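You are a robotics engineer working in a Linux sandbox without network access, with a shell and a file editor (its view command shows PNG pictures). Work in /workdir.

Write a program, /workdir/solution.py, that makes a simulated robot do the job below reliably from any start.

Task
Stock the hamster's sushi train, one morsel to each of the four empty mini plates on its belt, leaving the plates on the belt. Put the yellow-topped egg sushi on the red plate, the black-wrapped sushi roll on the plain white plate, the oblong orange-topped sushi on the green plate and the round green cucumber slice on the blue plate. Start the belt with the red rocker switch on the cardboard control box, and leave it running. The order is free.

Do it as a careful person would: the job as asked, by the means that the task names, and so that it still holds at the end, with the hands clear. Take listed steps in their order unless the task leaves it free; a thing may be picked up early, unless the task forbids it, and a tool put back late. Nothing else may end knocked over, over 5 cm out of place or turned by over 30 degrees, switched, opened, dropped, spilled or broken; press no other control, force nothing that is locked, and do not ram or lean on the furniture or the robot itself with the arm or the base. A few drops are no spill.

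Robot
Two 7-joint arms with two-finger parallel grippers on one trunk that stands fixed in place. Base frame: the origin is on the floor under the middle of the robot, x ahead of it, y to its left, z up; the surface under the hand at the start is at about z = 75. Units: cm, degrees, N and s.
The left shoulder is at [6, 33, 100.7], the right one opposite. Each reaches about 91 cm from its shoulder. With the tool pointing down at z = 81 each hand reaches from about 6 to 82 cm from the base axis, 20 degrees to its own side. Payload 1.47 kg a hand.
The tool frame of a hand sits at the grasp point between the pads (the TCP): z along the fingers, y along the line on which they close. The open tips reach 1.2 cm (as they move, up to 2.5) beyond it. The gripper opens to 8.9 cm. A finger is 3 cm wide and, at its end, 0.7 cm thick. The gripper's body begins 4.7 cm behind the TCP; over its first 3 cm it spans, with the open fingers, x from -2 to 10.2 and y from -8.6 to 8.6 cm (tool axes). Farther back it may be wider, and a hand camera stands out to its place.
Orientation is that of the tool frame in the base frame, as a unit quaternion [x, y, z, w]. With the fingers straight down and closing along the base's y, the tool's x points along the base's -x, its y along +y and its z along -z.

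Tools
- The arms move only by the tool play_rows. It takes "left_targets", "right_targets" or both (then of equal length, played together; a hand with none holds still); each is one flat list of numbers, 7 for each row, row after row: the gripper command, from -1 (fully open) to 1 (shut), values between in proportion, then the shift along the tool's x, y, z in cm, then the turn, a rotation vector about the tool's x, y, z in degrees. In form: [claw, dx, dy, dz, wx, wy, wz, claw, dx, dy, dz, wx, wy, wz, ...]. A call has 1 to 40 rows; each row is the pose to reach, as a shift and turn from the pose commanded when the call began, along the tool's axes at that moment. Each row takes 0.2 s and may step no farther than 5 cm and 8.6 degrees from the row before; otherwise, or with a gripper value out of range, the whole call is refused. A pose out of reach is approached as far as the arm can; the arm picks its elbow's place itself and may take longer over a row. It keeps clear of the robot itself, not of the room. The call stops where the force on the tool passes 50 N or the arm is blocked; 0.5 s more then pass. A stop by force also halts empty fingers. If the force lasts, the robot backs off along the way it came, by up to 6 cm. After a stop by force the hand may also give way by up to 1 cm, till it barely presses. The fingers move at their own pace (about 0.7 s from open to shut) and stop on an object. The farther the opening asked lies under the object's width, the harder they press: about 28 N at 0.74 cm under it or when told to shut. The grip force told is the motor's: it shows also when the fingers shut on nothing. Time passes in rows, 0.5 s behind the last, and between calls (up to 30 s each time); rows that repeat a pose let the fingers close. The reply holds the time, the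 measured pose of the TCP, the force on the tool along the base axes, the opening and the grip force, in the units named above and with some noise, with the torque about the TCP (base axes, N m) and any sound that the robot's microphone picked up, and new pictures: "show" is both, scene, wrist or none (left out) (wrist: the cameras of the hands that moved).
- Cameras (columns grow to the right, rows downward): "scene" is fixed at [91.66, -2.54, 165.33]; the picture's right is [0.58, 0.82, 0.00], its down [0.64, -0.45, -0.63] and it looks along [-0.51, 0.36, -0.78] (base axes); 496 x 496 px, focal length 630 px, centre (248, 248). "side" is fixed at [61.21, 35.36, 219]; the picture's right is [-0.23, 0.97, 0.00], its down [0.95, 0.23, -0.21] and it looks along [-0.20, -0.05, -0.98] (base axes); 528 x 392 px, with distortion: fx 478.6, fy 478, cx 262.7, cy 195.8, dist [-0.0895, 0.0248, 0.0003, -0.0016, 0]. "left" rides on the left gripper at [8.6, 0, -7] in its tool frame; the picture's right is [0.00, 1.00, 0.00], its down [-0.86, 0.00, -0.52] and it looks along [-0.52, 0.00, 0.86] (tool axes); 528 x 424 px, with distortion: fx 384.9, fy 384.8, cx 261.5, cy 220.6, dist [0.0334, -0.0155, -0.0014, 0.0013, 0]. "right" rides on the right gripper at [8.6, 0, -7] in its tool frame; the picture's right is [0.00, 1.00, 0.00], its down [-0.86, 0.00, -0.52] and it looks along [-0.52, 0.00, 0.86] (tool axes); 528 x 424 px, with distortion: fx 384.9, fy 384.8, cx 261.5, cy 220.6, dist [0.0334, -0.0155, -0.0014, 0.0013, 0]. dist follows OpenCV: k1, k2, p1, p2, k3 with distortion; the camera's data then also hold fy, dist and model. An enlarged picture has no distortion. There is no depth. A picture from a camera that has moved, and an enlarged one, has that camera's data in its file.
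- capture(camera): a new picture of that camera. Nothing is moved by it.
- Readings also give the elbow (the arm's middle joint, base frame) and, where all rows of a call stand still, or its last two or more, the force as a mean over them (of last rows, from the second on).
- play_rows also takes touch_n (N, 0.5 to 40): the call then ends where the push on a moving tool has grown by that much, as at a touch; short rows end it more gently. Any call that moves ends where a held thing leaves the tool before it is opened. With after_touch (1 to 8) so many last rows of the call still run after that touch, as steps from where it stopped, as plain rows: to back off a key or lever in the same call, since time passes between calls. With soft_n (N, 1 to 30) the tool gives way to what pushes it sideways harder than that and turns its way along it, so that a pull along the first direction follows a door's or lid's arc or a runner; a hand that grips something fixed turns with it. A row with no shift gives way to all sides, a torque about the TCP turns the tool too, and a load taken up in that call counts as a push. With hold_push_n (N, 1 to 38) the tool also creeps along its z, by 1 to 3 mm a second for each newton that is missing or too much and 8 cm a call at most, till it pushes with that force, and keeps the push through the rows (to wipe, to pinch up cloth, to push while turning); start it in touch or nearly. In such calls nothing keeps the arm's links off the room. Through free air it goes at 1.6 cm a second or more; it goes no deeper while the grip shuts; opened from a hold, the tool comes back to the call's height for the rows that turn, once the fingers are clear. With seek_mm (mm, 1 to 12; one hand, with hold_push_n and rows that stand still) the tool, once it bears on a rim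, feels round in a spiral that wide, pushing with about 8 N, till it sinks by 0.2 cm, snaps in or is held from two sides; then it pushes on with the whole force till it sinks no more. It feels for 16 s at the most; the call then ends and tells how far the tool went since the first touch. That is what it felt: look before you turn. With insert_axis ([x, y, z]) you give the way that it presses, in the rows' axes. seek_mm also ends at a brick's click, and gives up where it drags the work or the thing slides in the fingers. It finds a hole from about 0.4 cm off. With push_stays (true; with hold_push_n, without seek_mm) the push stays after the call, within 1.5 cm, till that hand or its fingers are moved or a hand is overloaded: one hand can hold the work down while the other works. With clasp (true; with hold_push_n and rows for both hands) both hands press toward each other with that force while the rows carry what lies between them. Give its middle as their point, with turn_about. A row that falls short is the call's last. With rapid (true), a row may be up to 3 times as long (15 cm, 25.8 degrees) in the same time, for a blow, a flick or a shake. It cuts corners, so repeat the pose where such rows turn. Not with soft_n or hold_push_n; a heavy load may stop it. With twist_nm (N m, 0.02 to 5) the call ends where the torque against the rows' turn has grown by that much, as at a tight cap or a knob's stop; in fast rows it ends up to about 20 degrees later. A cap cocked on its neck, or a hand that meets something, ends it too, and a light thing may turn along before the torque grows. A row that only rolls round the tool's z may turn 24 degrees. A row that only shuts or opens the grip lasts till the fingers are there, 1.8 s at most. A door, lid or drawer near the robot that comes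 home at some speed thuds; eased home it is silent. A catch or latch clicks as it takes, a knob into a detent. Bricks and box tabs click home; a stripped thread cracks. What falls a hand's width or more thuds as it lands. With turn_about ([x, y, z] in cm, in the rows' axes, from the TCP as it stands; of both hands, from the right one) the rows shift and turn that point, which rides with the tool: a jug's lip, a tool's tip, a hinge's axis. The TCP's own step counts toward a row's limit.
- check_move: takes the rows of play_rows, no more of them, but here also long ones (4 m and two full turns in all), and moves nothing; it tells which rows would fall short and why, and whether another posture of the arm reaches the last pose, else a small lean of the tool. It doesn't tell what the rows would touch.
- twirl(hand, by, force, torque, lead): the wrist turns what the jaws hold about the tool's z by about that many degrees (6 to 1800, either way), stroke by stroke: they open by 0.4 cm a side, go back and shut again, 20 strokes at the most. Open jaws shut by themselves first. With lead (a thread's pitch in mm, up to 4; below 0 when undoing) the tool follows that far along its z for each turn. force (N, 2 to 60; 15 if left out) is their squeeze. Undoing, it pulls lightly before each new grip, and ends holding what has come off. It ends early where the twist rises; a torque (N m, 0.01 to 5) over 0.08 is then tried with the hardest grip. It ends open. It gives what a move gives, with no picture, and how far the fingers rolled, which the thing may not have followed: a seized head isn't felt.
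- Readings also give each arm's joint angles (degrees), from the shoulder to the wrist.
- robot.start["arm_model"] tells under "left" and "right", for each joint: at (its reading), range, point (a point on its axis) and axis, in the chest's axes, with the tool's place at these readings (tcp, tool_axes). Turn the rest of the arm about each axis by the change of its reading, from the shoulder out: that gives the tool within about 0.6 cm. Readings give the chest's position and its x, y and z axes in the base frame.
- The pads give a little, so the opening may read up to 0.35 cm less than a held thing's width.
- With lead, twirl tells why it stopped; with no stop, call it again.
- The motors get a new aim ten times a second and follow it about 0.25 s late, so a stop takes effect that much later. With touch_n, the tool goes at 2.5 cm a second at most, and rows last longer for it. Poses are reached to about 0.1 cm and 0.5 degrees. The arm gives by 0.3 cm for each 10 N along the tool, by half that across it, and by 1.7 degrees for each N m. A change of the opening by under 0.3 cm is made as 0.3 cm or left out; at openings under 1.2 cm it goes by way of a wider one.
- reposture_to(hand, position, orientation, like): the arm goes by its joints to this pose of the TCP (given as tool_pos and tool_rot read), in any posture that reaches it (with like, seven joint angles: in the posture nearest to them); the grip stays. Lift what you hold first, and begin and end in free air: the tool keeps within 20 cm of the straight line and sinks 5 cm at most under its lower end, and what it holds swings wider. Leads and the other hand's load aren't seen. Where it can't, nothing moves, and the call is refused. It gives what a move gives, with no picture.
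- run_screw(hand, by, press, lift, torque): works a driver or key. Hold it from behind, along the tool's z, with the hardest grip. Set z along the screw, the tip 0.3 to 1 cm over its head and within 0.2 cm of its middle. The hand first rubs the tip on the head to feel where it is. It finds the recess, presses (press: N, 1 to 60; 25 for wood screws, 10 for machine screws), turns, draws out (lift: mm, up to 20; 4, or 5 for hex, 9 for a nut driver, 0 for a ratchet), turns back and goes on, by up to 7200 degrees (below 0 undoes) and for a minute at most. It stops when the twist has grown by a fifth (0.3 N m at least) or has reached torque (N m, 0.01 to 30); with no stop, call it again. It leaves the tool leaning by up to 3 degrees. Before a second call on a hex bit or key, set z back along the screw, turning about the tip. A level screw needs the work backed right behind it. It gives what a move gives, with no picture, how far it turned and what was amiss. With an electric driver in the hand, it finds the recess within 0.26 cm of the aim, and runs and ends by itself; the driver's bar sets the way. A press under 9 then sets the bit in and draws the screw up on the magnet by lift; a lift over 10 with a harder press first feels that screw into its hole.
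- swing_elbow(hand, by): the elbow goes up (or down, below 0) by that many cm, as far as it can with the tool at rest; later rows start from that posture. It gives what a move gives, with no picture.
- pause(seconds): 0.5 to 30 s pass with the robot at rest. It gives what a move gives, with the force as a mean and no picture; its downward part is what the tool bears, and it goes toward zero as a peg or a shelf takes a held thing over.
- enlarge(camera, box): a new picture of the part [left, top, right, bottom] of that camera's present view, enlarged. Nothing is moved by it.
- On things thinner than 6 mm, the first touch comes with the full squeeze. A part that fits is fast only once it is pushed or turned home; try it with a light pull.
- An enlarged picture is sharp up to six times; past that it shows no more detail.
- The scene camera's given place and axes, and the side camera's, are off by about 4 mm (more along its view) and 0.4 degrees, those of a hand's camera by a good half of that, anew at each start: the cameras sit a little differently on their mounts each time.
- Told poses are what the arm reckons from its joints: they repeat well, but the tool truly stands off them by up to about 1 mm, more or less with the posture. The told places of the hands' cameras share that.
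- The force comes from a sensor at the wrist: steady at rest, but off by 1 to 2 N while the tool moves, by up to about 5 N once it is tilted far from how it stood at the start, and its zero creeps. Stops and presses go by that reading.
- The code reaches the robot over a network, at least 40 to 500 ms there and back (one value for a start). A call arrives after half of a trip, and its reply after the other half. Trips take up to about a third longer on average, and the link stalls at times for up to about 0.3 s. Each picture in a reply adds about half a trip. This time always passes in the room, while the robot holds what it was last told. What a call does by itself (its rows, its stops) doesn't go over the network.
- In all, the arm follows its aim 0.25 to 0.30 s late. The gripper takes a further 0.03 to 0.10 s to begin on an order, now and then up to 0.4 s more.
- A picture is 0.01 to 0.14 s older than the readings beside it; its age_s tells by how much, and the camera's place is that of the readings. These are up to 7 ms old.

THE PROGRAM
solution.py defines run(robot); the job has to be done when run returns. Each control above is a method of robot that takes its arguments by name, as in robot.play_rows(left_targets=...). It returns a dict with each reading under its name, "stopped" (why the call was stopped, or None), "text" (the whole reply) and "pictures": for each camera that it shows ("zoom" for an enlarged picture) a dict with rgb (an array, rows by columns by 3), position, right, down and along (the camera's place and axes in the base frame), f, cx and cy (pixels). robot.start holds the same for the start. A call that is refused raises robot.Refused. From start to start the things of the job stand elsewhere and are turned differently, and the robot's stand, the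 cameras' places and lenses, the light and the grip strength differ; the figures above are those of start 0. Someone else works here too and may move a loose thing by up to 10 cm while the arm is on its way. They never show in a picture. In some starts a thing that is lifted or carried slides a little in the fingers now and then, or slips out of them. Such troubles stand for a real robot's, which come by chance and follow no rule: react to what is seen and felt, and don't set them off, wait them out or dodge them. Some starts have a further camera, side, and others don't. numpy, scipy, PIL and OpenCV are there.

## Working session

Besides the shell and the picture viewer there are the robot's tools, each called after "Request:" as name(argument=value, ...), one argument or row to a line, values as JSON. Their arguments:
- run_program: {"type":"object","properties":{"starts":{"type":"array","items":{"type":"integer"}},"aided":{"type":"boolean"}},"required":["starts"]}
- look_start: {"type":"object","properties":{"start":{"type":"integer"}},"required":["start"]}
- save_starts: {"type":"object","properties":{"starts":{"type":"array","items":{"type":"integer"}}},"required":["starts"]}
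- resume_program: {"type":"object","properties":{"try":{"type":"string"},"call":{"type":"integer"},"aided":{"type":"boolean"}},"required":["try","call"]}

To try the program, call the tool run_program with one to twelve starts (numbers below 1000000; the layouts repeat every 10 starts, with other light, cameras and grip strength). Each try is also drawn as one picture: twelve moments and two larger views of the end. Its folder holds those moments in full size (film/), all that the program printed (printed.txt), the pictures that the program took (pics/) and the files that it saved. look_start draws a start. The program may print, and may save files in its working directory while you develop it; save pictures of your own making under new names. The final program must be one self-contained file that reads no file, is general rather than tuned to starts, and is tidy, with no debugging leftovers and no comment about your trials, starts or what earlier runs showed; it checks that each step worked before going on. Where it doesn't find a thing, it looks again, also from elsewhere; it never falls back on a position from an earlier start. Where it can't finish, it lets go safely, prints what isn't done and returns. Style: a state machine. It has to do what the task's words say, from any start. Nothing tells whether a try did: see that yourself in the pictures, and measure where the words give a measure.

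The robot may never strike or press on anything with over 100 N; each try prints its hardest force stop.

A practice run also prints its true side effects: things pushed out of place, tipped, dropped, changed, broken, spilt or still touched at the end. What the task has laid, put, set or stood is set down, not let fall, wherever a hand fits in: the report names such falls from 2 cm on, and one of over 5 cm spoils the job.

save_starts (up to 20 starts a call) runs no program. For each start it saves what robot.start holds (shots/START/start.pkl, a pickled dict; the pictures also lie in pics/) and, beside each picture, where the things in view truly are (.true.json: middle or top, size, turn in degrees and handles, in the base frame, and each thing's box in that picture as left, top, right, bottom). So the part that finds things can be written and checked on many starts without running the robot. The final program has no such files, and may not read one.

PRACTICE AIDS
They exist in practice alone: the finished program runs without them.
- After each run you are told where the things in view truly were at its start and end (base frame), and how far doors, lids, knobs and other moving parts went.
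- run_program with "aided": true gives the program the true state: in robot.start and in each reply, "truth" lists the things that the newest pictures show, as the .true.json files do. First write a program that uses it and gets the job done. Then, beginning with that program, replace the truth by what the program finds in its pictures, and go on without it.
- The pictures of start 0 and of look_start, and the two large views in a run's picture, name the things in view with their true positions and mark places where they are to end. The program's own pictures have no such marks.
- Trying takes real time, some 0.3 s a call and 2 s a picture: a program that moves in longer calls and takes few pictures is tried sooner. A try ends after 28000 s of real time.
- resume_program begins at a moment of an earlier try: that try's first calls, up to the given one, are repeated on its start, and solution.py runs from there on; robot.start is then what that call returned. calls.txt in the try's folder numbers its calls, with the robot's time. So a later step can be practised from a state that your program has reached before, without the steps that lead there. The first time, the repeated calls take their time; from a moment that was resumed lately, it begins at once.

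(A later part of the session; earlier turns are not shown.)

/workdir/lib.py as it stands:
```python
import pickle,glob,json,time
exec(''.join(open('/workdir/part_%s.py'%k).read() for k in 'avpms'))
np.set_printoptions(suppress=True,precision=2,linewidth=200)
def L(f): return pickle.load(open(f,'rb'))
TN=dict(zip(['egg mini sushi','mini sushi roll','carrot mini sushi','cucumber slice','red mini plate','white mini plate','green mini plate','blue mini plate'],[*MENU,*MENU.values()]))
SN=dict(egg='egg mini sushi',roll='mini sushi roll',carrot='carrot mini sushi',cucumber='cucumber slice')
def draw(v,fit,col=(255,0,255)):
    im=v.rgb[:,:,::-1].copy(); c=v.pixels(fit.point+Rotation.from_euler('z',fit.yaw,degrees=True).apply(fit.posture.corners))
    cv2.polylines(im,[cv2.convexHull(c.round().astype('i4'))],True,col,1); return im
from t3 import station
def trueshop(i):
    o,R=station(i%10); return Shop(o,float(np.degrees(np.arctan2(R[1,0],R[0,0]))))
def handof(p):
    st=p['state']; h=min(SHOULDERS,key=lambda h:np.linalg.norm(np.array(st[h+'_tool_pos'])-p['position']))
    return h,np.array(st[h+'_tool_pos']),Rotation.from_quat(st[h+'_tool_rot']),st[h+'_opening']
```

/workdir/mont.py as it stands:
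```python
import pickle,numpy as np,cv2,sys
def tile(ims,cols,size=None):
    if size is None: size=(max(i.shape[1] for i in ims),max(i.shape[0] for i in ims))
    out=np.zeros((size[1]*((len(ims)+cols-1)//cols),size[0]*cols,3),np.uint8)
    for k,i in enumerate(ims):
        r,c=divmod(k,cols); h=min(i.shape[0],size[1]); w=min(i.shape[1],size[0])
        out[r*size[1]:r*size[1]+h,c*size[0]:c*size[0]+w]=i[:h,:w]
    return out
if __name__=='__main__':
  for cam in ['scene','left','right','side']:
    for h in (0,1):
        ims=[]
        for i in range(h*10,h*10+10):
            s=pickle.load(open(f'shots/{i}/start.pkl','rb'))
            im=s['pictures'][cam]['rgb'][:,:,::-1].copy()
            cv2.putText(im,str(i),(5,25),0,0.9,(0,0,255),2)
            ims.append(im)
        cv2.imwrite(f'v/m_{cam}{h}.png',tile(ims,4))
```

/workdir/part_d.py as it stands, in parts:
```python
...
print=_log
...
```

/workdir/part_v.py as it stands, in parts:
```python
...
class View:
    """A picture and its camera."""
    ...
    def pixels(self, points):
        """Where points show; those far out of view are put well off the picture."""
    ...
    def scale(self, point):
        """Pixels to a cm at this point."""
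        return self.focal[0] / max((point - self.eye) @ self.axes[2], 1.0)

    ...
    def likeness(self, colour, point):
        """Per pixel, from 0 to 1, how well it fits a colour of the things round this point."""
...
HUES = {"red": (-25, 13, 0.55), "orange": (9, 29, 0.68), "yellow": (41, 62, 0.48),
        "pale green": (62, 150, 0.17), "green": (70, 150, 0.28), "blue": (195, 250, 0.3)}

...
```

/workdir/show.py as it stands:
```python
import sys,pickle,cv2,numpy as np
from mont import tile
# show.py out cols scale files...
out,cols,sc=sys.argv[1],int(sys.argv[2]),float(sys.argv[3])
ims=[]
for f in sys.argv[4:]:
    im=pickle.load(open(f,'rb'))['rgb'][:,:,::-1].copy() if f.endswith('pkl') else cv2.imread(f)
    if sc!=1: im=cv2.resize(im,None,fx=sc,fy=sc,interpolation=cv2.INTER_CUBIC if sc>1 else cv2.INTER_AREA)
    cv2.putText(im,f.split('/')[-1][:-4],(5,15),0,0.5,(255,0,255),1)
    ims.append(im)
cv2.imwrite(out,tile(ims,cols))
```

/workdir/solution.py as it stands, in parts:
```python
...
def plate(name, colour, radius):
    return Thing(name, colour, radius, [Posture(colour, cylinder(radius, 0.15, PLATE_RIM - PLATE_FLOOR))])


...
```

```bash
                    if sighting or morsel in self.served:
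                        self.note(morsel, sighting)
                    if sighting:
                        continue
                found = self.cameras.inspect(hand, its_plate, scan_belt(view, its_plate, self.shop), 1.5)
                if found:
                    self.plates[morsel] = found.point
            if len(self.plates) == len(MENU):
                break
        if not self.plates:
            return State.FIND_SHOP if self.tries["shop"] < MAX_SEARCHES else State.WITHDRAW
        self.given_up |= MENU.keys() - self.plates.keys()
        return State.FIND_MORSELS if self.waiting() else State.START_BELT

    def find_morsels(self):
        """Find the morsels whose place is not known: with the fixed cameras, then with the hands."""
        missing = [morsel for morsel in self.waiting() if morsel not in self.sightings]
        for attempt in range(MAX_SEARCHES - 1):
            tipped_too = attempt > 0 or any(morsel in self.handled for morsel in missing)
            if missing:
                self.park()
            for camera in self.cameras.fixed:
                missing = missing and self.search(camera, missing, attempt > 0)
            for local in self.lookouts():
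                hand = missing and self.overlook(local, 36, 30 * attempt)
                if hand:
                    missing = self.search(hand, missing, tipped_too)
        self.given_up.update(missing)
        return State.PLAN

    def plan(self):
        """Choose the next errand; when none is left, go over the plates once more."""
        if not self.waiting():
            return State.SURVEY_BELT
        if any(morsel not in self.sightings for morsel in self.waiting()):
            return State.FIND_MORSELS
        morsel = self.waiting()[0]
        self.tries[morsel] += 1
        self.errand = None
        if self.tries[morsel] <= MAX_ERRANDS:
            upright = self.sightings[morsel].posture.upright
            self.errand = (upright and self.best_errand(morsel, True)) or self.best_errand(morsel, False)
        if self.errand is None:
            self.given_up.add(morsel)
            return State.PLAN
        self.last_errand = self.errand
        return State.APPROACH

    def approach(self):
        """Close in on the morsel, looking twice on the way in case it has been moved."""
        errand, morsel, hand = self.errand, self.errand.morsel, self.errand.hand
        seen = self.sightings[morsel]
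        look = backed_off(errand.pick, LOOK_BACK)
        self.bring(hand, look, seen.posture.width + ROOM_TO_GRIP)
        for reach in (2.5, 1.0):
            again = self.cameras.inspect(hand, morsel, seen.point, reach, morsel in self.handled or not seen.posture.upright)
            if again is None:
                del self.sightings[morsel]
                self.arms.move(hand, [backed_off(look, 5)], 3.0)
                self.search(hand, [morsel], morsel in self.handled)
                return State.PLAN
            self.sightings[morsel] = again
            turn = wrap(again.yaw - seen.yaw, again.posture.period or 360)
            if again.posture is not seen.posture or abs(turn) > 20:
                self.arms.move(hand, [look], 3.0)
                return State.PLAN
            errand.pick = poses_at(again.point + again.posture.height / 2 * UP, errand.pick[3:] + [turn, 0, 0], errand.held)
            seen = again
            if reach > 1:
                if not self.arms.in_reach(hand, errand.pick):
                    raise Setback(f"the {hand} hand does not reach the {morsel.name}")
                self.arms.move(hand, [backed_off(errand.pick, NEAR_BACK)], 3.0)
        return State.GRIP

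    def grip(self):
        """Feel for the surface, close just till the morsel is felt, and lift it."""
        arms, morsel, hand = self.arms, self.errand.morsel, self.errand.hand
        seen, pick = self.sightings[morsel], self.errand.pick
        gap = tip_gap(seen.posture)
        arms.move(hand, [shifted(pick, (0.55 - gap) * UP)], 1.0)
        if not arms.feel(hand, shifted(pick, -1.1 * UP), 2.5, 0.1):
            raise Setback(f"no surface was felt under the {morsel.name}")
        surplus = arms.pose(hand)[2] + gap - pick[2]
        if abs(surplus) > 0.15 and abs(seen.point[2] - self.shop.table_z) < 0.01 and not self.handled:
            self.raise_table(surplus)
        self.errand.pick = pick = shifted(arms.pose(hand), gap * UP)
        arms.move(hand, [pick], 1.0)
        self.handled.add(morsel)
        self.holding = True
        for squeeze in SQUEEZES:
            arms.set_opening(hand, seen.posture.width + 0.4)
            arms.set_opening(hand, seen.posture.width - squeeze)
            if arms.grip_force(hand) >= 0.5:
                break
        else:
            raise Setback(f"the {morsel.name} was not felt between the fingers")
        arms.move(hand, [shifted(pick, 0.7 * UP), backed_off(pick, NEAR_BACK)], 1.0)
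        if self.cameras.inspect(hand, morsel, seen.point, 0.5, not seen.posture.upright):
            raise Setback(f"the {morsel.name} stayed behind")
        return State.CARRY

    def raise_table(self, surplus):
        """Take over the table's height as it was felt."""
        self.shop.table_z += surplus
        for point in [*self.plates.values(), *(seen.point for seen in self.sightings.values()), self.errand.place]:
            point[2] += surplus

    def carry(self):
        """Carry the morsel low to where it goes, and look at the plate once more."""
        errand = self.errand
        route = self.carry_route(errand, self.arms.pose(errand.hand))
        if route is None:
            raise Setback(f"there is no free way for the {errand.morsel.name}")
        self.arms.move(errand.hand, route[1:], 4.0)
        if errand.spot is None:
            found = self.cameras.inspect(errand.hand, MENU[errand.morsel], self.plates[errand.morsel], 1.5)
            if found:
                errand.place = shifted(errand.place, found.point - self.plates[errand.morsel])
                self.plates[errand.morsel] = found.point
        return State.SET_DOWN

    def set_down(self):
        self.release(self.errand.place)
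        return State.CHECK_PLATE

    def release(self, pose):
        """Lower the morsel to this pose or till it touches, open a little and draw back."""
        arms, hand = self.arms, self.errand.hand
        arms.move(hand, [shifted(pose, HOVER * UP)], 1.5)
        arms.feel(hand, pose, 2.0, 0.2)
        arms.set_opening(hand, self.sightings[self.errand.morsel].posture.width + ROOM_TO_RELEASE)
        self.holding = False
        arms.move(hand, [shifted(pose, 1.5 * UP), backed_off(pose, LOOK_BACK)], 1.5)

    def check_plate(self):
        """See that the morsel lies where it was put; from above, if it is hidden from here."""
        errand, morsel = self.errand, self.errand.morsel
        point = self.plates[morsel] if errand.spot is None else errand.spot
        self.note(morsel, self.cameras.inspect(errand.hand, morsel, point, 2.0, True))
        return State.PLAN if morsel in self.sightings or errand.spot is not None else State.SURVEY_BELT

    def start_belt(self):
        """Press the far end of the red rocker."""
        self.errand = None
        arms, shop, force = self.arms, self.shop, PRESS_FORCES[self.tries["switch"]]
        self.tries["switch"] += 1
        middle, point = (shop.to_room([*(SWITCH_AT + [along, 0]), SWITCH_HEIGHT]) for along in (0, 1.0))
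        hand, pose = self.cheapest(lambda hand: best_press(shop, hand, point))
        if hand is None:
            return State.WITHDRAW
        self.bring(hand, backed_off(pose, LOOK_BACK + self.tries["switch"]), 0.0)
        found = self.cameras.inspect(hand, SWITCH, middle, 1.5)
        if found is None:
            raise Setback("the red switch was not seen")
        pose = shifted(pose, found.point - middle)
        arms.move(hand, [shifted(pose, 0.8 * UP)], 2.0)
        arms.feel(hand, shifted(pose, -0.5 * UP), 2.0, 0.15)
        arms.feel(hand, shifted(pose, -(1.0 + 0.035 * force) * UP), force, 0.2)
        arms.move(hand, [shifted(pose, 1.5 * UP), backed_off(pose, LOOK_BACK)], 2.0)
        return State.CHECK_BELT

    def check_belt(self):
        """The belt runs if its plates move on between two pictures."""
        hand, places = self.overlook_belt(self.tries["switch"] - 1), []
        for _ in range(2):
            view = self.cameras.look(hand)
            places.append([scan_belt(view, its_plate, self.shop) for its_plate in MENU.values()])
            self.arms.pause(1.5)
        self.belt_running = np.sum(np.linalg.norm(np.subtract(*places), axis=1) > 1.2) >= 2
        return State.WITHDRAW if self.belt_running or self.tries["switch"] == len(PRESS_FORCES) else State.START_BELT

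    def recover(self):
        """Put down what is held, get clear, and take stock afresh."""
        self.arms.pause(0.5)
        if self.holding:
            self.put_back()
        for hand in SHOULDERS:
            pose = self.arms.pose(hand)
            if pose[2] < TABLE_Z + TRAVEL_HEIGHT - 8:
                self.arms.feel(hand, shifted(pose, 4 * UP), 10, 1.0)
        if self.errand:
            self.tries[self.errand.morsel, self.errand.hand, round(self.errand.pick[4] / 5) * 5] += 1
            self.sightings.pop(self.errand.morsel, None)
            self.errand = None
        if self.tries["setbacks"] >= MAX_SETBACKS or self.tries["switch"] == len(PRESS_FORCES):
            return State.WITHDRAW
        if self.tries["switch"]:
            return State.CHECK_BELT
        return State.SURVEY_BELT if self.shop else State.CLEAR_VIEW

    def put_back(self):
        """Return the morsel to where it was taken; failing that, set it on what is below."""
        errand, here = self.errand, self.arms.pose(self.errand.hand)
        self.tries["put back", self.tries[errand.morsel], errand.morsel] += 1
        if self.tries["put back", self.tries[errand.morsel], errand.morsel] == 1:
            route = plan_route(self.shop, errand.hand, here, shifted(errand.pick, HOVER * UP),
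                               self.arms.asked_opening[errand.hand], self.obstacles(errand.morsel), True)
            if route:
                self.arms.move(errand.hand, route[1:], 3.0)
                return self.release(errand.pick)
        self.holding = False
        self.arms.feel(errand.hand, shifted(here, -20 * UP), 2.5, 0.5)
        self.arms.set_opening(errand.hand, self.arms.asked_opening[errand.hand] + ROOM_TO_RELEASE)
        return None

    def withdraw(self):
        self.tries["withdraw"] += 1
        if self.tries["withdraw"] <= 2:
            self.park()
        return State.DONE

    def left_undone(self):
        undone = [f"the {morsel.name} is not on the {its_plate.name}"
                  for morsel, its_plate in MENU.items() if morsel not in self.served]
        return undone + ["the belt is not running"] * (not self.belt_running)


def run(robot):
    job, state = Job(robot), State.CLEAR_VIEW
    while state is not State.DONE:
        try:
            state = getattr(job, state.value)()
        except (Setback, robot.Refused) as trouble:
            print(f"Setback in {state.value}: {trouble}")
            job.tries["setbacks"] += 1
            ending = state is State.WITHDRAW or job.tries["setbacks"] > MAX_SETBACKS + 2
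            state = State.WITHDRAW if ending else State.RECOVER
    undone = job.left_undone()
    print("Not done: " + "; ".join(undone) if undone else "All four plates are stocked and the belt is running.")
E
python3 - <<'E'
s=open('/workdir/part_v.py').read()
s=s.replace('''    def __init__(self, picture, offset=(0.0, 0.0)):''','''    def __init__(self, picture):''').replace('''"""A picture and its camera, which may sit off its told place by [right, down]."""''','"""A picture and its camera."""').replace('''picture["position"] + np.asarray(offset) @ self.axes[:2]''','''np.array(picture["position"], float)''')
s=s.replace('''    def fit(self, view, near, reach):''','''    def fit(self, view, near, reach, tipped_too):''').replace('''for posture in self.postures]
        best''','''for posture in self.postures
                if posture.upright or tipped_too]
        best''')
s=s.replace("    spot_shop.best=best\n","").replace("    fit_shop.best=-result.fun\n","")
s=s.replace('''    return Shop(values[:2], *values[2:]) if -result.fun > 0.3 else None''','''    if -result.fun < 0.3:
        return None
    return Shop(values[:2], values[2], TABLE_Z if abs(values[3] - TABLE_Z) < 0.8 else values[3])''')
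a=s.index('def find_plate')
s=s[:a]+'''def scan_belt(view, thing, shop):
    """The point of the belt that shows most of a plate's colour."""
    travel = np.arange(0, BELT_LENGTH, 0.3)
    line = shop.to_room(np.column_stack([belt_points(travel), np.full(len(travel), PLATE_FLOOR)]))
    patch = np.vstack([cylinder(share * thing.radius, 0, 0.2) for share in (0.4, 0.8)])
    cover = view.sample(view.likeness(thing.colour, line.mean(axis=0)), line[:, None] + patch).mean(axis=1)
    return line[cover.argmax()]
'''
s=s.replace('''    topping = slab(2.08, 1.1, underside, 1.08)
    return Thing(name, colour, 1.15, [Posture(colour, topping, 180, 1.1, 1.1),
                                     Posture(colour, tipped(topping, "x", 0.55, 0.55), 360, 2.1, 1.1, False)])''','''    upright = Posture(colour, slab(2.08, 1.1, underside, 1.08), 180, 1.1, 1.1)
    on_side = Posture(colour, tipped(slab(1.1, 2.08, underside, 1.08), 0.55), 360, 2.2, 1.1, False)
    return Thing(name, colour, 1.15, [upright, on_side])''')
s=s.replace('''    return Thing(name, "black", 0.7, [Posture("green", cylinder(0.21, 1.08, 1.12), 0, 1.4, 1.1, True, wrapping),
                                     Posture("black", tipped(wrapping, "y", 0.55, 0.7), 180, 1.4, 1.4, False)])''','''    upright = Posture("green", cylinder(0.21, 1.08, 1.12), 0, 1.4, 1.1, True, wrapping)
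    on_side = Posture("black", tipped(wrapping, 0.7), 180, 1.4, 1.4, False)
    return Thing(name, "black", 0.7, [upright, on_side])''')
s=s.replace('''def tipped(corners, axis, middle, rest):
    """The corners after a quarter turn about the body's middle, which then lies this high."""
    return Rotation.from_euler(axis, 90, degrees=True).apply(corners - middle * UP) + rest * UP''','''def tipped(corners, rest):
    """The corners of a sushi that has fallen toward +x, its middle now this high."""
    return Rotation.from_euler("y", 90, degrees=True).apply(corners - 0.55 * UP) + rest * UP''')
s=s.replace("size = np.ptp(posture.corners[:, 0])","size = np.ptp(posture.corners, axis=0).max()")
s=s.replace('''slab(*SWITCH_SIZE, -0.5, 0.1, 0.1), 180)''','''slab(*SWITCH_SIZE, -0.4, 0.1, 0.1), 180)''')
open('/workdir/part_v.py','w').write(s)
E
cat > part_d.py <<'E'


# ---- development logging (not in the final program)
import pickle as _pk
_LOG=[]; _N=[0]
def _log(*a):
    _LOG.append(' '.join(str(x) for x in a)); open('log.txt','w').write('\n'.join(_LOG)+'\n')
print=_log
np.set_printoptions(suppress=True,precision=2,linewidth=200)
def _wrap_state(name):
    f=getattr(Job,name)
    def g(self):
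        r=f(self); e=self.errand
        extra=''
        if name=='plan' and e and r is State.APPROACH: extra=f'{e.morsel.name} {e.hand} pick {e.pick.round()} place {e.place.round()} spot {e.spot}'
        if name=='survey_belt': extra=f'{self.shop}'
        if name=='carry': extra=f'{self.arms.reading(e.hand,"opening")} {self.arms.reading(e.hand,"grasp_force")} {np.round(self.arms.reading(e.hand,"joint angles"))}'
        _log('%5.0f'%self.arms.reply['clock'],name,'->',r.name,extra); return r
    setattr(Job,name,g)
for _s in State:
    if _s is not State.DONE: _wrap_state(_s.value)
_insp=Cameras.inspect
def _i(self,camera,thing,near,reach,tipped_too=False):
    r=_insp(self,camera,thing,near,reach,tipped_too)
    _log('       #%d'%_N[0],camera,thing.name,'None near %s'%near if r is None else '%.2f%s %s yaw %.0f d %s'%(r.score,'' if r.posture.upright else ' TIPPED',r.point,r.yaw,(r.point-near)[:2])); return r
Cameras.inspect=_i
_av=Cameras.as_view
def _a(self,camera,picture):
    v=_av(self,camera,picture); _N[0]+=1
    p=dict(picture); p['position']=v.eye; p['state']={k:x for k,x in self.arms.reply.items() if k not in('pictures','text','arm_model','truth')}
    _pk.dump(p,open('%03d_%s.pkl'%(_N[0],camera),'wb')); return v
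Cameras.as_view=_a
_gf=Arms.grip_force
def _g(self,hand):
    f=_gf(self,hand); _log('       grip %.2f'%self.asked_opening[hand],self.reading(hand,'opening'),'%.2f'%f); return f
Arms.grip_force=_g
_fe=Arms.feel
def _f(self,hand,goal,force,step):
    r=_fe(self,hand,goal,force,step); _log('       feel',force,r,'above goal %.2f'%(self.pose(hand)[2]-goal[2]),self.reading(hand,'wrist_force')); return r
Arms.feel=_f
E
cat > build.sh <<'E'
#!/bin/sh
cd /workdir; cat part_a.py part_v.py part_p.py part_m.py part_s.py $1 > solution.py; python3 -c "import solution"
E
chmod +x build.sh; ./build.sh part_d.py; sed -i "s#^exec(.*#exec(''.join(open('/workdir/part_%s.py'%k).read() for k in 'avpms'))#" lib.py
cat > t11.py <<'E'
from lib import *
class R:
    def __init__(s,i): s.start=L(f'shots/{i}/start.pkl')
def mk(i):
    j=Job(R(i)); j.shop=trueshop(i); T={t['name']:t for t in json.load(open(f'shots/{i}/pics/000_scene.true.json'))['things']}
    for mn,pn in zip(list(TN)[:4],list(TN)[4:]):
        m=TN[mn]; j.sightings[m]=Sighting(np.array([*T[mn]['centre'][:2],75.]),T[mn]['yaw'] if m.postures[0].period else 0,m.postures[0],1); j.plates[m]=np.array([*T[pn]['centre'][:2],75+PLATE_FLOOR])
    return j
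if __name__=='__main__':
  for i in range(10):
    j=mk(i); t0=time.time(); out=[]
    for m in MENU:
        o=sorted(j.errands(m,True),key=lambda o:o[0]); e=j.best_errand(m,True)
        out.append('%s %.1f %s%s'%(m.name[:3],o[0][0],e.hand[0],np.r_[e.pick[3:5],e.place[3]].round().astype(int)) if e else m.name+' NONE %d'%len(o))
        j.sightings[m].point=j.plates[m]
    S=j.shop
    print(i,*out,'over',[round(best_overlook(S,h,S.to_room([-1,0,BELT_HEIGHT]),31,S.heading)[0],1) for h in SHOULDERS],'press',[round(best_press(S,h,S.to_room([*(SWITCH_AT+[1,0]),SWITCH_HEIGHT]))[0],1) for h in SHOULDERS],'%.1fs'%(time.time()-t0))
E
python3 t11.py | sed 's/np.float[0-9]*//g'
```

```text
0 egg 1.6 l[-78  10  20] sus 3.2 l[30  0 20] ora 3.8 l[-41   0   0] cuc 1.7 l[ 60  10 100] over [(0.2), (inf)] press [(2.9), (4.3)] 0.8s
1 egg 4.1 l[-46  30  50] sus 4.9 l[100  20  40] ora 5.1 l[11  0 20] cuc 3.6 l[-60  35  70] over [(0.2), (inf)] press [(5.0), (inf)] 0.5s
2 egg 1.5 l[57 10 20] sus 3.7 l[ 0  0 20] ora 4.8 l[-99  20   0] cuc 2.1 l[60 20 60] over [(0.2), (inf)] press [(2.9), (2.9)] 0.8s
3 egg 5.2 l[-140   25    0] sus 7.3 r[100  35  60] ora 4.9 l[52 20  0] cuc 2.0 r[-50  20  60] over [(0.2), (0.2)] press [(inf), (2.9)] 0.8s
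4 egg 10.8 l[ 57 -10 170] sus 6.0 l[ 20 -25 130] ora 7.7 l[ 74  35 -50] cuc 1.0 l[20  0 50] over [(0.2), (inf)] press [(2.9), (4.3)] 0.6s
5 egg 3.1 l[ -17  -25 -150] sus 4.0 l[-90  20   0] ora 4.8 l[-66  20   0] cuc 3.5 l[70 25 30] over [(0.2), (inf)] press [(2.9), (3.1)] 0.6s
6 egg 1.8 l[ -85  -15 -160] sus 3.9 l[-20  10   0] ora 3.6 l[-5  0  0] cuc 7.0 r[-160   10   60] over [(0.2), (0.1)] press [(inf), (2.9)] 0.8s
7 egg 1.5 l[-63   0 -20] sus 2.9 l[-30   0  20] ora 3.9 l[-18   0   0] cuc 1.3 l[-10   0  50] over [(0.2), (inf)] press [(2.9), (2.9)] 0.8s
8 egg 0.4 l[82  0 40] sus 1.9 l[10  0 30] ora 4.8 l[ 15 -10  40] cuc 2.9 l[-10 -20 -90] over [(0.2), (inf)] press [(2.9), (inf)] 0.7s
9 egg 4.3 l[87  0  0] sus 4.6 l[130  10   0] ora 3.9 l[-33   0   0] cuc 0.7 l[-40   0  50] over [(0.2), (inf)] press [(2.9), (2.9)] 0.8s
```

Request:
run_program(
  starts=[20,23],
)

```text
start 20: the program ran to its end; ended at 298 s after 221 calls; force stops 0; side effects: none; picture: runs/010_start20/film.png
truly, at the start (base frame, cm): egg mini sushi middle [39.6, 50.0, 75.5], turned -78.0 degrees; red mini plate middle [64.7, 42.1, 80.8], turned -82.0 degrees; mini sushi roll middle [32.6, 47.1, 75.5], turned 55.0 degrees; white mini plate middle [64.8, 48.6, 80.8], turned -90.0 degrees; carrot mini sushi middle [46.4, 59.9, 75.5], turned -41.0 degrees; green mini plate middle [65.0, 53.0, 80.8], turned -90.0 degrees; cucumber slice middle [26.6, 5.0, 75.2], turned 130.0 degrees; blue mini plate middle [70.4, 37.1, 80.8], turned -167.0 degrees; belt switch middle [56.2, 21.8, 79.8], turned to -11.0 degrees (shut -11.0, open 11.0); direction lever middle [55.4, 11.1, 81.4], turned to -24.0 degrees (shut -24.0, open 24.0); lantern switch middle [56.2, 7.0, 79.8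], turned to -11.0 degrees (shut -11.0, open 11.0); lap reset button middle [61.4, 8.4, 81.4], slid to -0.0 (shut 0.0, open 0.2); speed dial middle [56.2, 16.3, 80.2], turned to 0.0 degrees (shut -120.0, open 120.0); water dish middle [55.0, -2.0, 76.5], turned -90.0 degrees; lid middle [68.0, -16.0, 96.0], turned -90.0 degrees; sponge middle [55.0, -13.0, 76.6]
truly, at the end (base frame, cm): egg mini sushi middle [71.8, 37.0, 81.4], turned 130.0 degrees; red mini plate middle [71.8, 37.1, 80.8], turned 28.0 degrees; mini sushi roll middle [65.9, 38.9, 81.3], turned 65.0 degrees; white mini plate middle [65.9, 38.8, 80.8], turned -51.0 degrees; carrot mini sushi middle [64.8, 43.1, 81.4], turned 32.0 degrees; green mini plate middle [65.0, 43.1, 80.8], turned -89.0 degrees; cucumber slice middle [76.3, 29.2, 75.8], turned 114.0 degrees; blue mini plate middle [75.8, 34.4, 75.8], turned 1.0 degrees; belt switch middle [56.2, 21.8, 79.8], turned to 11.0 degrees (shut -11.0, open 11.0)
truly, parts that move: belt switch turns from -11 (shut) to 11 (open) degrees: -11 at the start, -11 to 11 on the way, 11 at the end; direction lever turns from -24 (shut) to 24 (open) degrees: -24 at the start, -24 to -24 on the way, -24 at the end; lantern switch turns from -11 (shut) to 11 (open) degrees: -11 at the start, -11 to -11 on the way, -11 at the end; lap reset button slides from 0 (shut) to 2 (open) mm: -0 at the start, -0 to -0 on the way, -0 at the end; speed dial turns from -120 (shut) to 120 (open) degrees: 0 at the start, 0 to 0 on the way, 0 at the end

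start 23: the program ran to its end; ended at 476 s after 382 calls; force stops 0; side effects: plate blue was pushed out of place; picture: runs/010_start23/film.png
truly, at the start (base frame, cm): egg mini sushi middle [36.5, -7.8, 75.5], turned -140.0 degrees; red mini plate middle [75.0, -4.4, 80.8], turned 8.0 degrees; mini sushi roll middle [48.2, 13.6, 75.5], turned -73.0 degrees; white mini plate middle [74.8, -1.5, 80.8], turned -90.0 degrees; carrot mini sushi middle [36.0, 15.8, 75.5], turned -128.0 degrees; green mini plate middle [75.0, 3.0, 80.8], turned -90.0 degrees; cucumber slice middle [35.1, -15.3, 75.2], turned -147.0 degrees; blue mini plate middle [78.8, -12.8, 80.8], turned -90.0 degrees; belt switch middle [66.2, -28.2, 79.8], turned to -11.0 degrees (shut -11.0, open 11.0); cardboard mini stool middle [68.6, 5.4, 77.0], turned -88.0 degrees; speed dial middle [66.2, -33.7, 80.2], turned to 0.0 degrees (shut -120.0, open 120.0); broccoli floret middle [68.7, 24.5, 76.6], turned -98.0 degrees; direction lever middle [65.4, -39.0, 81.4], turned to -24.0 degrees (shut -24.0, open 24.0); food tray middle [66.2, 29.2, 76.1], turned -90.0 degrees; dried chicken shred middle [74.7, 6.6, 80.9], turned -42.0 degrees; chequered mini plate middle [74.7, 6.6, 80.8], turned -70.0 degrees
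truly, at the end (base frame, cm): egg mini sushi middle [83.0, -11.9, 81.4], turned 128.0 degrees; red mini plate middle [83.2, -11.9, 80.8], turned 134.0 degrees; mini sushi roll middle [53.9, -0.1, 75.5], turned 65.0 degrees; white mini plate middle [80.4, -13.1, 80.8], turned 5.0 degrees; carrot mini sushi middle [76.4, -11.5, 81.4], turned -134.0 degrees; green mini plate middle [76.5, -11.5, 80.8], turned -44.0 degrees; cucumber slice middle [75.4, -19.7, 75.8], turned 13.0 degrees; blue mini plate middle [79.5, -16.3, 80.3], turned 172.0 degrees; belt switch middle [66.2, -28.2, 79.8], turned to 11.0 degrees (shut -11.0, open 11.0)
truly, parts that move: belt switch turns from -11 (shut) to 11 (open) degrees: -11 at the start, -11 to 11 on the way, 11 at the end; speed dial turns from -120 (shut) to 120 (open) degrees: 0 at the start, 0 to 0 on the way, 0 at the end; direction lever turns from -24 (shut) to 24 (open) degrees: -24 at the start, -24 to -24 on the way, -24 at the end; lantern switch turns from -11 (shut) to 11 (open) degrees: -11 at the start, -11 to -11 on the way, -11 at the end
```

```bash
cd /workdir; cat runs/010_start20/log.txt
```

```text
    8 clear_view -> FIND_SHOP 
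    8 find_shop -> SURVEY_BELT 
       #4 left red plate 0.82 [64.72 42.34 80.75] yaw 0 d [0.08 0.21]
       #5 left white plate 0.76 [64.82 48.61 80.75] yaw 0 d [ 0.19 -0.01]
       #6 left green plate 0.82 [65.   53.04 80.75] yaw 0 d [ 0.37 -0.09]
       #7 left blue plate 0.78 [70.29 37.35 80.75] yaw 0 d [0.06 0.3 ]
   17 survey_belt -> FIND_MORSELS Shop(origin=array([69.93, 50.04]), heading=np.float64(0.08804652195197277), table_z=75.0)
       #9 scene egg sushi 0.88 [39.07 49.55 75.  ] yaw 100 d [ 0.03 -0.04]
       #10 scene sushi roll 0.88 [31.98 46.59 75.  ] yaw 0 d [-0.66  0.41]
       #11 scene orange-topped sushi 0.85 [45.92 59.54 75.  ] yaw 138 d [ 0.11 -0.06]
       #12 scene cucumber slice 0.91 [26.14  4.06 75.  ] yaw 0 d [ 0.04 -0.11]
   24 find_morsels -> PLAN 
   24 plan -> APPROACH egg sushi left pick [ 39.  49.  78. -80.  10.  -0.] place [65. 43. 84. 20. 10.  0.] spot None
       #13 left egg sushi 0.91 [39.56 50.04 75.  ] yaw 100 d [0.49 0.49]
       #14 left egg sushi 0.88 [39.61 49.93 75.  ] yaw 100 d [ 0.05 -0.1 ]
   37 approach -> GRIP 
       feel 2.5 True above goal 0.95 [0.1, 0.3, 0.3]
       grip 1.05 1.12 0.45
       grip 1.04 1.04 1.00
       #15 left egg sushi None near [39.61 49.93 75.  ]
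   50 grip -> CARRY 
       #16 left red plate 0.88 [64.73 42.22 80.75] yaw 0 d [ 0.01 -0.11]
   56 carry -> SET_DOWN 1.04 1.5 [ -2.  19.  -7. 105.   1.  46.  11.]
       feel 2.0 False above goal -0.01 [-0.1, 0.1, 0.0]
   63 set_down -> CHECK_PLATE 
       #17 left egg sushi 0.88 [64.54 42.22 80.75] yaw 18 d [-0.19 -0.  ]
   63 check_plate -> PLAN 
   63 plan -> APPROACH sushi roll left pick [ 31.  46.  78.  30. -10.   0.] place [ 64.  49.  84.   0. -10.  -0.] spot None
       #18 left sushi roll 0.86 [32.57 47.08 75.  ] yaw 0 d [0.59 0.49]
       #19 left sushi roll 0.87 [32.63 47.13 75.  ] yaw 0 d [0.06 0.05]
   71 approach -> GRIP 
       feel 2.5 True above goal 0.94 [0.2, 0.2, 0.0]
       grip 1.35 1.4 1.05
       #20 left sushi roll None near [32.63 47.13 75.  ]
   81 grip -> CARRY 
       #21 left white plate None near [64.82 48.61 80.75]
   86 carry -> SET_DOWN 1.4 0.1 [ -9.  40.  -8.  68.   3.  81. -16.]
       feel 2.0 False above goal -0.07 [0.0, 0.3, 0.0]
   94 set_down -> CHECK_PLATE 
       #22 left sushi roll None near [64.82 48.61 80.75]
   94 check_plate -> SURVEY_BELT 
       #24 left egg sushi 0.90 [64.57 42.32 80.75] yaw 20 d [-0.16  0.1 ]
       #25 left sushi roll 0.77 [64.76 48.67 80.75] yaw 0 d [-0.07  0.05]
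       #26 left green plate 0.83 [64.97 53.02 80.75] yaw 0 d [0.34 0.19]
       #27 left blue plate 0.78 [70.26 37.32 80.75] yaw 0 d [0.04 0.28]
   99 survey_belt -> FIND_MORSELS Shop(origin=array([69.93, 50.04]), heading=np.float64(0.08804652195197277), table_z=75.0)
   99 find_morsels -> PLAN 
   99 plan -> APPROACH orange-topped sushi left pick [ 46.  60.  78. -42.   0.  -0.] place [65. 53. 84. 30.  0.  0.] spot None
       #28 left orange-topped sushi 0.92 [46.37 59.9  75.  ] yaw 138 d [0.45 0.36]
       #29 left orange-topped sushi 0.93 [46.42 59.85 75.  ] yaw 138 d [ 0.06 -0.05]
  109 approach -> GRIP 
       feel 2.5 True above goal 0.96 [0.1, -0.1, 0.0]
       grip 1.05 1.08 0.80
       #30 left orange-topped sushi None near [46.42 59.85 75.  ]
  118 grip -> CARRY 
       #31 left green plate 0.84 [64.95 53.04 80.75] yaw 0 d [-0.02  0.02]
  123 carry -> SET_DOWN 1.08 0.9 [ -7.  34. -16.  82.  10.  66.   5.]
       feel 2.0 False above goal 0.00 [-0.1, 0.0, 0.3]
  130 set_down -> CHECK_PLATE 
       #32 left orange-topped sushi 0.84 [64.87 53.   80.75] yaw 28 d [-0.08 -0.04]
  130 check_plate -> PLAN 
  130 plan -> APPROACH cucumber slice left pick [  26.    4.   78. -150.   15.   -0.] place [70. 38. 84. 90. 15.  0.] spot None
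       #33 left cucumber slice 0.91 [26.6   5.04 75.  ] yaw 0 d [0.47 0.98]
       #34 left cucumber slice 0.91 [26.54  5.03 75.  ] yaw 0 d [-0.06 -0.  ]
  145 approach -> GRIP 
       feel 2.5 True above goal 0.99 [0.0, 0.2, 0.0]
       grip 1.83 1.87 0.65
       #35 left cucumber slice None near [26.54  5.03 75.  ]
  155 grip -> CARRY 
       #36 left blue plate 0.92 [70.43 37.15 80.75] yaw 0 d [ 0.16 -0.17]
  167 carry -> SET_DOWN 1.87 0.4 [ -6.  39.  13.  74. -25.  71. 103.]
       feel 2.0 False above goal -0.00 [0.0, 0.1, 0.5]
  174 set_down -> CHECK_PLATE 
       #37 left cucumber slice 0.69 [70.41 37.03 80.75] yaw 0 d [-0.02 -0.12]
  174 check_plate -> PLAN 
  174 plan -> SURVEY_BELT 
       #39 left egg sushi 0.90 [64.55 42.33 80.75] yaw 20 d [-0.18  0.1 ]
       #40 left sushi roll 0.79 [64.73 48.67 80.75] yaw 0 d [-0.1   0.06]
       #41 left orange-topped sushi 0.90 [64.82 52.98 80.75] yaw 28 d [-0.13 -0.05]
       #42 left cucumber slice None near [70.43 37.15 80.75]
       #43 left blue plate 0.78 [70.23 37.33 80.75] yaw 0 d [0.   0.29]
  185 survey_belt -> FIND_MORSELS Shop(origin=array([69.93, 50.04]), heading=np.float64(0.08804652195197277), table_z=75.0)
       #45 scene cucumber slice 0.73 [70.05 36.86 80.6 ] yaw 0 d [0.   0.02]
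  192 find_morsels -> PLAN 
  192 plan -> APPROACH cucumber slice left pick [ 70.  37.  83. 110.  10.   0.] place [70. 38. 84. 80. 10.  0.] spot None
       #46 left cucumber slice 0.56 [70.43 36.99 80.6 ] yaw 0 d [0.38 0.13]
       #47 left cucumber slice None near [70.43 36.99 80.6 ]
       #49 left cucumber slice 0.72 [70.47 36.94 80.6 ] yaw 0 d [ 0.01 -0.09]
  205 approach -> PLAN 
  205 plan -> APPROACH cucumber slice left pick [ 70.  37.  83. 120.  15.   0.] place [70. 38. 84. 90. 15.  0.] spot None
       #50 left cucumber slice 0.79 [70.46 37.03 80.6 ] yaw 0 d [-0.    0.09]
       #51 left cucumber slice 0.70 [70.47 37.06 80.6 ] yaw 0 d [0.   0.03]
  210 approach -> GRIP 
       feel 2.5 True above goal 0.97 [-0.2, 0.3, 0.8]
       grip 1.83 2.95 27.70
       #52 left cucumber slice None near [70.47 37.06 80.6 ]
  220 grip -> CARRY 
       #53 left blue plate None near [70.23 37.33 80.75]
  223 carry -> SET_DOWN 2.95 28.0 [  9.  38. -10.  74. -10.  69.  95.]
       feel 2.0 False above goal -0.07 [0.5, 0.2, 0.1]
  230 set_down -> CHECK_PLATE 
       #54 left cucumber slice None near [70.23 37.33 80.75]
  230 check_plate -> SURVEY_BELT 
       #56 left egg sushi 0.90 [64.57 42.33 80.75] yaw 20 d [-0.16  0.11]
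       #57 left sushi roll 0.81 [64.77 48.68 80.75] yaw 0 d [-0.06  0.06]
       #58 left orange-topped sushi 0.90 [64.86 52.99 80.75] yaw 28 d [-0.08 -0.05]
       #59 left cucumber slice None near [70.23 37.33 80.75]
       #60 left blue plate None near [69.93 37.04 80.75]
  242 survey_belt -> FIND_MORSELS Shop(origin=array([69.93, 50.04]), heading=np.float64(0.08804652195197277), table_z=75.0)
       #62 scene cucumber slice 0.64 [76.09 28.82 75.4 ] yaw 0 d [ 0.03 -0.22]
  248 find_morsels -> PLAN 
  248 plan -> PLAN 
  248 plan -> SURVEY_BELT 
       #64 left egg sushi 0.90 [64.56 42.34 80.75] yaw 20 d [-0.18  0.11]
       #65 left sushi roll 0.80 [64.74 48.68 80.75] yaw 0 d [-0.08  0.06]
       #66 left orange-topped sushi 0.91 [64.83 53.   80.75] yaw 28 d [-0.12 -0.04]
       #67 left cucumber slice None near [70.23 37.33 80.75]
       #68 left blue plate None near [69.93 37.04 80.75]
  255 survey_belt -> START_BELT Shop(origin=array([69.93, 50.04]), heading=np.float64(0.08804652195197277), table_z=75.0)
       #69 left belt switch 0.58 [56.21 21.79 79.95] yaw 8 d [ 0.04 -0.02]
       feel 2.0 True above goal 0.73 [-0.3, -0.2, 0.8]
       feel 22 True above goal 1.48 [-1.5, 1.1, 4.5]
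  276 start_belt -> CHECK_BELT 
  292 check_belt -> WITHDRAW 
  298 withdraw -> DONE 
Not done: the cucumber slice is not on the blue plate
```

```bash
cd /workdir
grep -v -E "feel|grip [0-9]" runs/010_start23/log.txt | cut -c1-150 | head -95 | tail -85; python3 show.py v/a.png 5 0.6 runs/010_start20/0{21,22,37,42,47}_*.pkl
```

```text
       #13 side cucumber slice 0.89 [ 35.7  -15.83  75.  ] yaw 0 d [-0.04 -0.22]
   24 find_morsels -> PLAN 
   24 plan -> APPROACH egg sushi left pick [  37.   -7.   78. -140.   25.   -0.] place [75. -4. 84. -0. 25.  0.] spot None
       #14 left egg sushi 0.85 [36.53 -7.82 75.  ] yaw 38 d [-0.6  -0.34]
       #15 left egg sushi 0.85 [36.47 -7.82 75.  ] yaw 38 d [-0.06  0.  ]
   37 approach -> GRIP 
       #16 left egg sushi None near [36.47 -7.82 75.  ]
   46 grip -> CARRY 
       #17 left red plate 0.71 [75.11 -4.15 80.75] yaw 0 d [0.02 0.19]
   55 carry -> SET_DOWN 1.12 0.5 [ 52.  53. -35.  64.  18.  47.  26.]
   62 set_down -> CHECK_PLATE 
       #18 left egg sushi 0.88 [75.15 -3.97 80.75] yaw 0 d [0.04 0.18]
   62 check_plate -> PLAN 
   62 plan -> APPROACH sushi roll left pick [ 49.  14.  78. -20.   0.   0.] place [54.  0. 78.  0.  0.  0.] spot [54.02  0.01 75.  ]
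       #19 left sushi roll 0.87 [48.32 13.7  75.  ] yaw 0 d [-0.44 -0.13]
       #20 left sushi roll 0.88 [48.3  13.64 75.  ] yaw 0 d [-0.02 -0.06]
   70 approach -> GRIP 
       #21 left sushi roll None near [48.3  13.64 75.  ]
   79 grip -> CARRY 
   83 carry -> SET_DOWN 1.36 0.8 [ 58.  31. -27.  98.  17.  54.  23.]
   89 set_down -> CHECK_PLATE 
       #22 left sushi roll 0.88 [54.02  0.03 75.  ] yaw 0 d [-0.01  0.02]
   89 check_plate -> PLAN 
   89 plan -> APPROACH sushi roll left pick [ 54.   0.  78. -30.   0.   0.] place [ 54.   8.  78. -30.   0.  -0.] spot [54.02  8.01 75.  ]
       #23 left sushi roll 0.89 [54.   -0.01 75.  ] yaw 0 d [-0.02 -0.04]
       #24 left sushi roll 0.89 [53.97 -0.06 75.  ] yaw 0 d [-0.03 -0.05]
   96 approach -> GRIP 
       #25 left sushi roll None near [53.97 -0.06 75.  ]
  105 grip -> CARRY 
  108 carry -> SET_DOWN 1.36 0.4 [ 49.  24. -24. 109.  12.  50. -11.]
  115 set_down -> CHECK_PLATE 
       #26 left sushi roll 0.88 [54.08  8.09 75.  ] yaw 0 d [0.06 0.09]
  115 check_plate -> PLAN 
  115 plan -> APPROACH sushi roll left pick [ 54.   8.  78. -30.   0.  -0.] place [54.  0. 78.  0.  0.  0.] spot [54.02  0.01 75.  ]
       #27 left sushi roll 0.88 [54.08  8.09 75.  ] yaw 0 d [-0. -0.]
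       #28 left sushi roll 0.89 [54.09  8.06 75.  ] yaw 0 d [ 0.01 -0.04]
  118 approach -> GRIP 
       #29 left sushi roll None near [54.09  8.06 75.  ]
  131 grip -> CARRY 
  134 carry -> SET_DOWN 1.32 1.2 [ 57.  31. -26.  99.  16.  54.  24.]
  141 set_down -> CHECK_PLATE 
       #30 left sushi roll 0.88 [53.97  0.11 75.  ] yaw 0 d [-0.06  0.11]
  141 check_plate -> PLAN 
  141 plan -> APPROACH sushi roll left pick [ 54.   0.  78. -30.   0.   0.] place [ 54.   8.  78. -30.   0.  -0.] spot [54.02  8.01 75.  ]
       #31 left sushi roll 0.88 [53.93  0.05 75.  ] yaw 0 d [-0.04 -0.06]
       #32 left sushi roll 0.89 [53.92  0.04 75.  ] yaw 0 d [-0.01 -0.02]
  147 approach -> GRIP 
       #33 left sushi roll None near [53.92  0.04 75.  ]
  157 grip -> CARRY 
  160 carry -> SET_DOWN 1.36 0.6 [ 47.  23. -22. 109.  11.  50. -10.]
  166 set_down -> CHECK_PLATE 
       #34 left sushi roll 0.88 [54.1   7.99 75.  ] yaw 0 d [ 0.08 -0.02]
  166 check_plate -> PLAN 
  166 plan -> APPROACH sushi roll left pick [ 54.   8.  78. -30.   0.  -0.] place [54.  0. 78.  0.  0.  0.] spot [54.02  0.01 75.  ]
       #35 left sushi roll 0.88 [54.1   7.98 75.  ] yaw 0 d [-0.   -0.01]
       #36 left sushi roll 0.89 [54.08  7.94 75.  ] yaw 0 d [-0.02 -0.05]
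  170 approach -> GRIP 
       #37 left sushi roll None near [54.08  7.94 75.  ]
  179 grip -> CARRY 
  182 carry -> SET_DOWN 1.4 1.1 [ 54.  31. -23.  98.  14.  54.  25.]
  189 set_down -> CHECK_PLATE 
       #38 left sushi roll 0.88 [53.97 -0.   75.  ] yaw 0 d [-0.05 -0.01]
  189 check_plate -> PLAN 
  189 plan -> APPROACH sushi roll left pick [ 54.  -0.  78. -30.   0.   0.] place [ 54.   8.  78. -30.   0.  -0.] spot [54.02  8.01 75.  ]
       #39 left sushi roll 0.88 [53.95 -0.02 75.  ] yaw 0 d [-0.02 -0.02]
       #40 left sushi roll 0.89 [53.94 -0.04 75.  ] yaw 0 d [-0.01 -0.02]
  195 approach -> GRIP 
       #41 left sushi roll None near [53.94 -0.04 75.  ]
  208 grip -> CARRY 
  211 carry -> SET_DOWN 1.32 1.0 [ 46.  23. -21. 109.  11.  50. -10.]
  217 set_down -> CHECK_PLATE 
       #42 left sushi roll 0.87 [53.96  8.04 75.  ] yaw 0 d [-0.05  0.03]
  217 check_plate -> PLAN 
  217 plan -> APPROACH sushi roll left pick [ 54.   8.  78. -30.   0.  -0.] place [54.  0. 78.  0.  0.  0.] spot [54.02  0.01 75.  ]
       #43 left sushi roll 0.87 [53.97  8.03 75.  ] yaw 0 d [ 0.   -0.01]
       #44 left sushi roll 0.89 [53.96  8.02 75.  ] yaw 0 d [-0.   -0.01]
  221 approach -> GRIP 
       #45 left sushi roll None near [53.96  8.02 75.  ]
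  230 grip -> CARRY 
  233 carry -> SET_DOWN 1.36 0.6 [ 53.  31. -23.  98.  14.  54.  25.]
  240 set_down -> CHECK_PLATE 
       #46 left sushi roll 0.88 [54.07  0.01 75.  ] yaw 0 d [0.05 0.01]
  240 check_plate -> PLAN 
  240 plan -> APPROACH sushi roll left pick [ 54.   0.  78. -30.   0.   0.] place [ 54.   8.  78. -30.   0.  -0.] spot [54.02  8.01 75.  ]
       #47 left sushi roll 0.88 [54.04 -0.05 75.  ] yaw 0 d [-0.03 -0.06]
```

View /workdir/v/a.png

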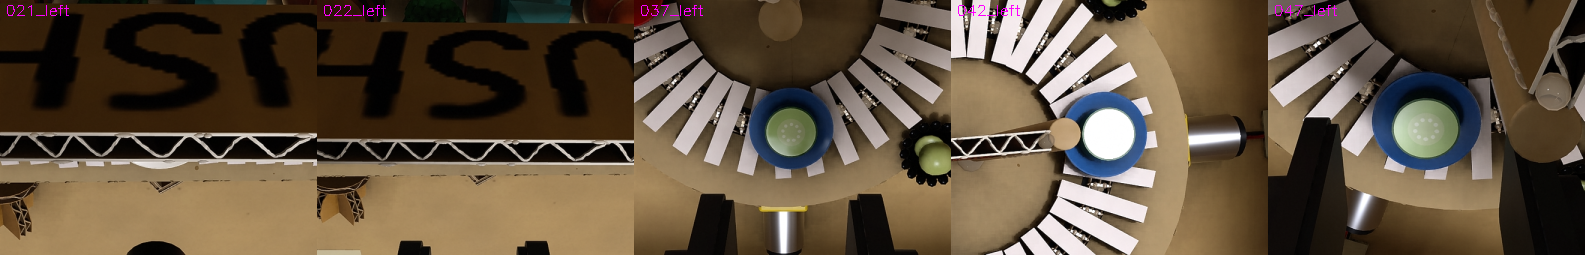

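```bash
cd /workdir; grep -E "cucumber|Setb|grip [0-9].* [0-9][0-9]\.|blue" runs/010_start23/log.txt | cut -c1-150 | tail -22; cat > t5.py <<'E'
from lib import *
from mont import tile
import sys
a=[];b=[];c_=[]
for f,P in [('010_start20/037_left',[70.4,37.1,81]),('010_start20/042_left',[70.4,37.1,81]),('010_start20/047_left',[70.4,37.1,81]),('010_start20/046_left',[70.4,37.1,81]),('010_start20/007_left',[70.4,37.1,81]),('007_start17/23_cucumber_placed',None)]:
    p=L(f'runs/{f}.pkl'); v=View(p)
    if P is None: P=[t for t in p['truth'] if t['name']=='cucumber slice'][0]['centre']
    P=np.array(P)
    c=v.pixels(P); r=int(2*v.scale(P)); cut=lambda im:cv2.resize(cv2.getRectSubPix(im,(2*r,2*r),tuple(c)),(260,260),interpolation=cv2.INTER_AREA)
    a.append(cut(v.rgb[:,:,::-1].copy())); b.append(cut(cv2.cvtColor((v.likeness('pale green',P)*255).astype('u1'),cv2.COLOR_GRAY2BGR)))
    q=v.pixels(P+np.array([[x,0,.2] for x in (0,.5,.8,.9,.95,1.1)])).round().astype(int); print(f,[[round(float(ch[y,x]),2) for ch in v.colours] for x,y in q])
cv2.imwrite('v/a.png',tile(a+b,6))
E
python3 t5.py
```

```text
       #61 right cucumber slice 0.89 [ 35.03 -15.22  75.  ] yaw 0 d [-0.05  0.08]
       #62 right cucumber slice None near [ 35.03 -15.22  75.  ]
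       #63 right blue plate 0.89 [ 78.81 -12.74  80.75] yaw 0 d [-0.02 -0.11]
       #64 right cucumber slice 0.89 [ 78.74 -12.8   80.75] yaw 0 d [-0.07 -0.06]
       #70 right cucumber slice None near [ 78.81 -12.74  80.75]
       #71 right blue plate 0.87 [ 78.92 -12.62  80.75] yaw 0 d [0.1  0.21]
       #73 scene cucumber slice 0.81 [ 79.05 -12.66  80.6 ] yaw 0 d [-0.08  0.11]
  378 plan -> APPROACH cucumber slice right pick [ 79. -13.  84.  60.  20.   0.] place [ 79. -12.  84.  60.  20.   0.] spot None
       #74 right cucumber slice 0.89 [ 78.75 -12.84  80.6 ] yaw 0 d [-0.3  -0.17]
       #75 right cucumber slice 0.83 [ 78.76 -12.87  80.6 ] yaw 0 d [ 0.01 -0.03]
       grip 1.83 2.96 26.75
       #76 right cucumber slice None near [ 78.76 -12.87  80.6 ]
       #77 right blue plate None near [ 78.92 -12.62  80.75]
       #78 right cucumber slice None near [ 78.92 -12.62  80.75]
       #84 right cucumber slice None near [ 78.92 -12.62  80.75]
       #85 right blue plate None near [ 78.25 -12.67  80.75]
       #87 scene cucumber slice None near [75.52  3.02 80.6 ]
       #88 scene cucumber slice None near [86.12  1.23 80.6 ]
       #89 scene cucumber slice 0.85 [ 75.64 -19.49  75.4 ] yaw 0 d [ 0.1  -0.11]
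       #95 right cucumber slice None near [ 78.92 -12.62  80.75]
       #96 right blue plate None near [ 77.97 -12.56  80.75]
Not done: the sushi roll is not on the white plate; the cucumber slice is not on the blue plate
010_start20/037_left [[83.83, 0.28, 0.81], [84.83, 0.3, 0.75], [88.43, 0.37, 0.73], [100.51, 0.4, 0.41], [205.72, 0.7, 0.21], [216.87, 0.81, 0.33]]
010_start20/042_left [[170.27, 0.04, 1.09], [170.53, 0.04, 1.1], [213.54, 0.6, 0.52], [214.85, 0.67, 0.56], [214.75, 0.68, 0.57], [215.21, 0.69, 0.61]]
010_start20/047_left [[96.48, 0.12, 1.0], [91.08, 0.25, 0.81], [88.5, 0.3, 0.74], [172.3, 0.31, 0.32], [220.0, 0.59, 0.5], [219.86, 0.65, 0.5]]
010_start20/046_left [[108.56, 0.14, 1.18], [102.27, 0.18, 1.1], [98.06, 0.26, 1.02], [114.93, 0.25, 0.68], [202.08, 0.47, 0.51], [217.29, 0.64, 0.63]]
010_start20/007_left [[173.39, 0.06, 1.2], [205.3, 0.15, 1.19], [215.41, 0.63, 0.74], [215.23, 0.66, 0.73], [215.47, 0.68, 0.72], [214.98, 0.7, 0.71]]
007_start17/23_cucumber_placed [[92.88, 0.15, 1.04], [91.11, 0.33, 0.94], [104.45, 0.48, 0.46], [216.24, 0.65, 0.63], [217.09, 0.64, 0.64], [216.91, 0.62, 0.68]]
```

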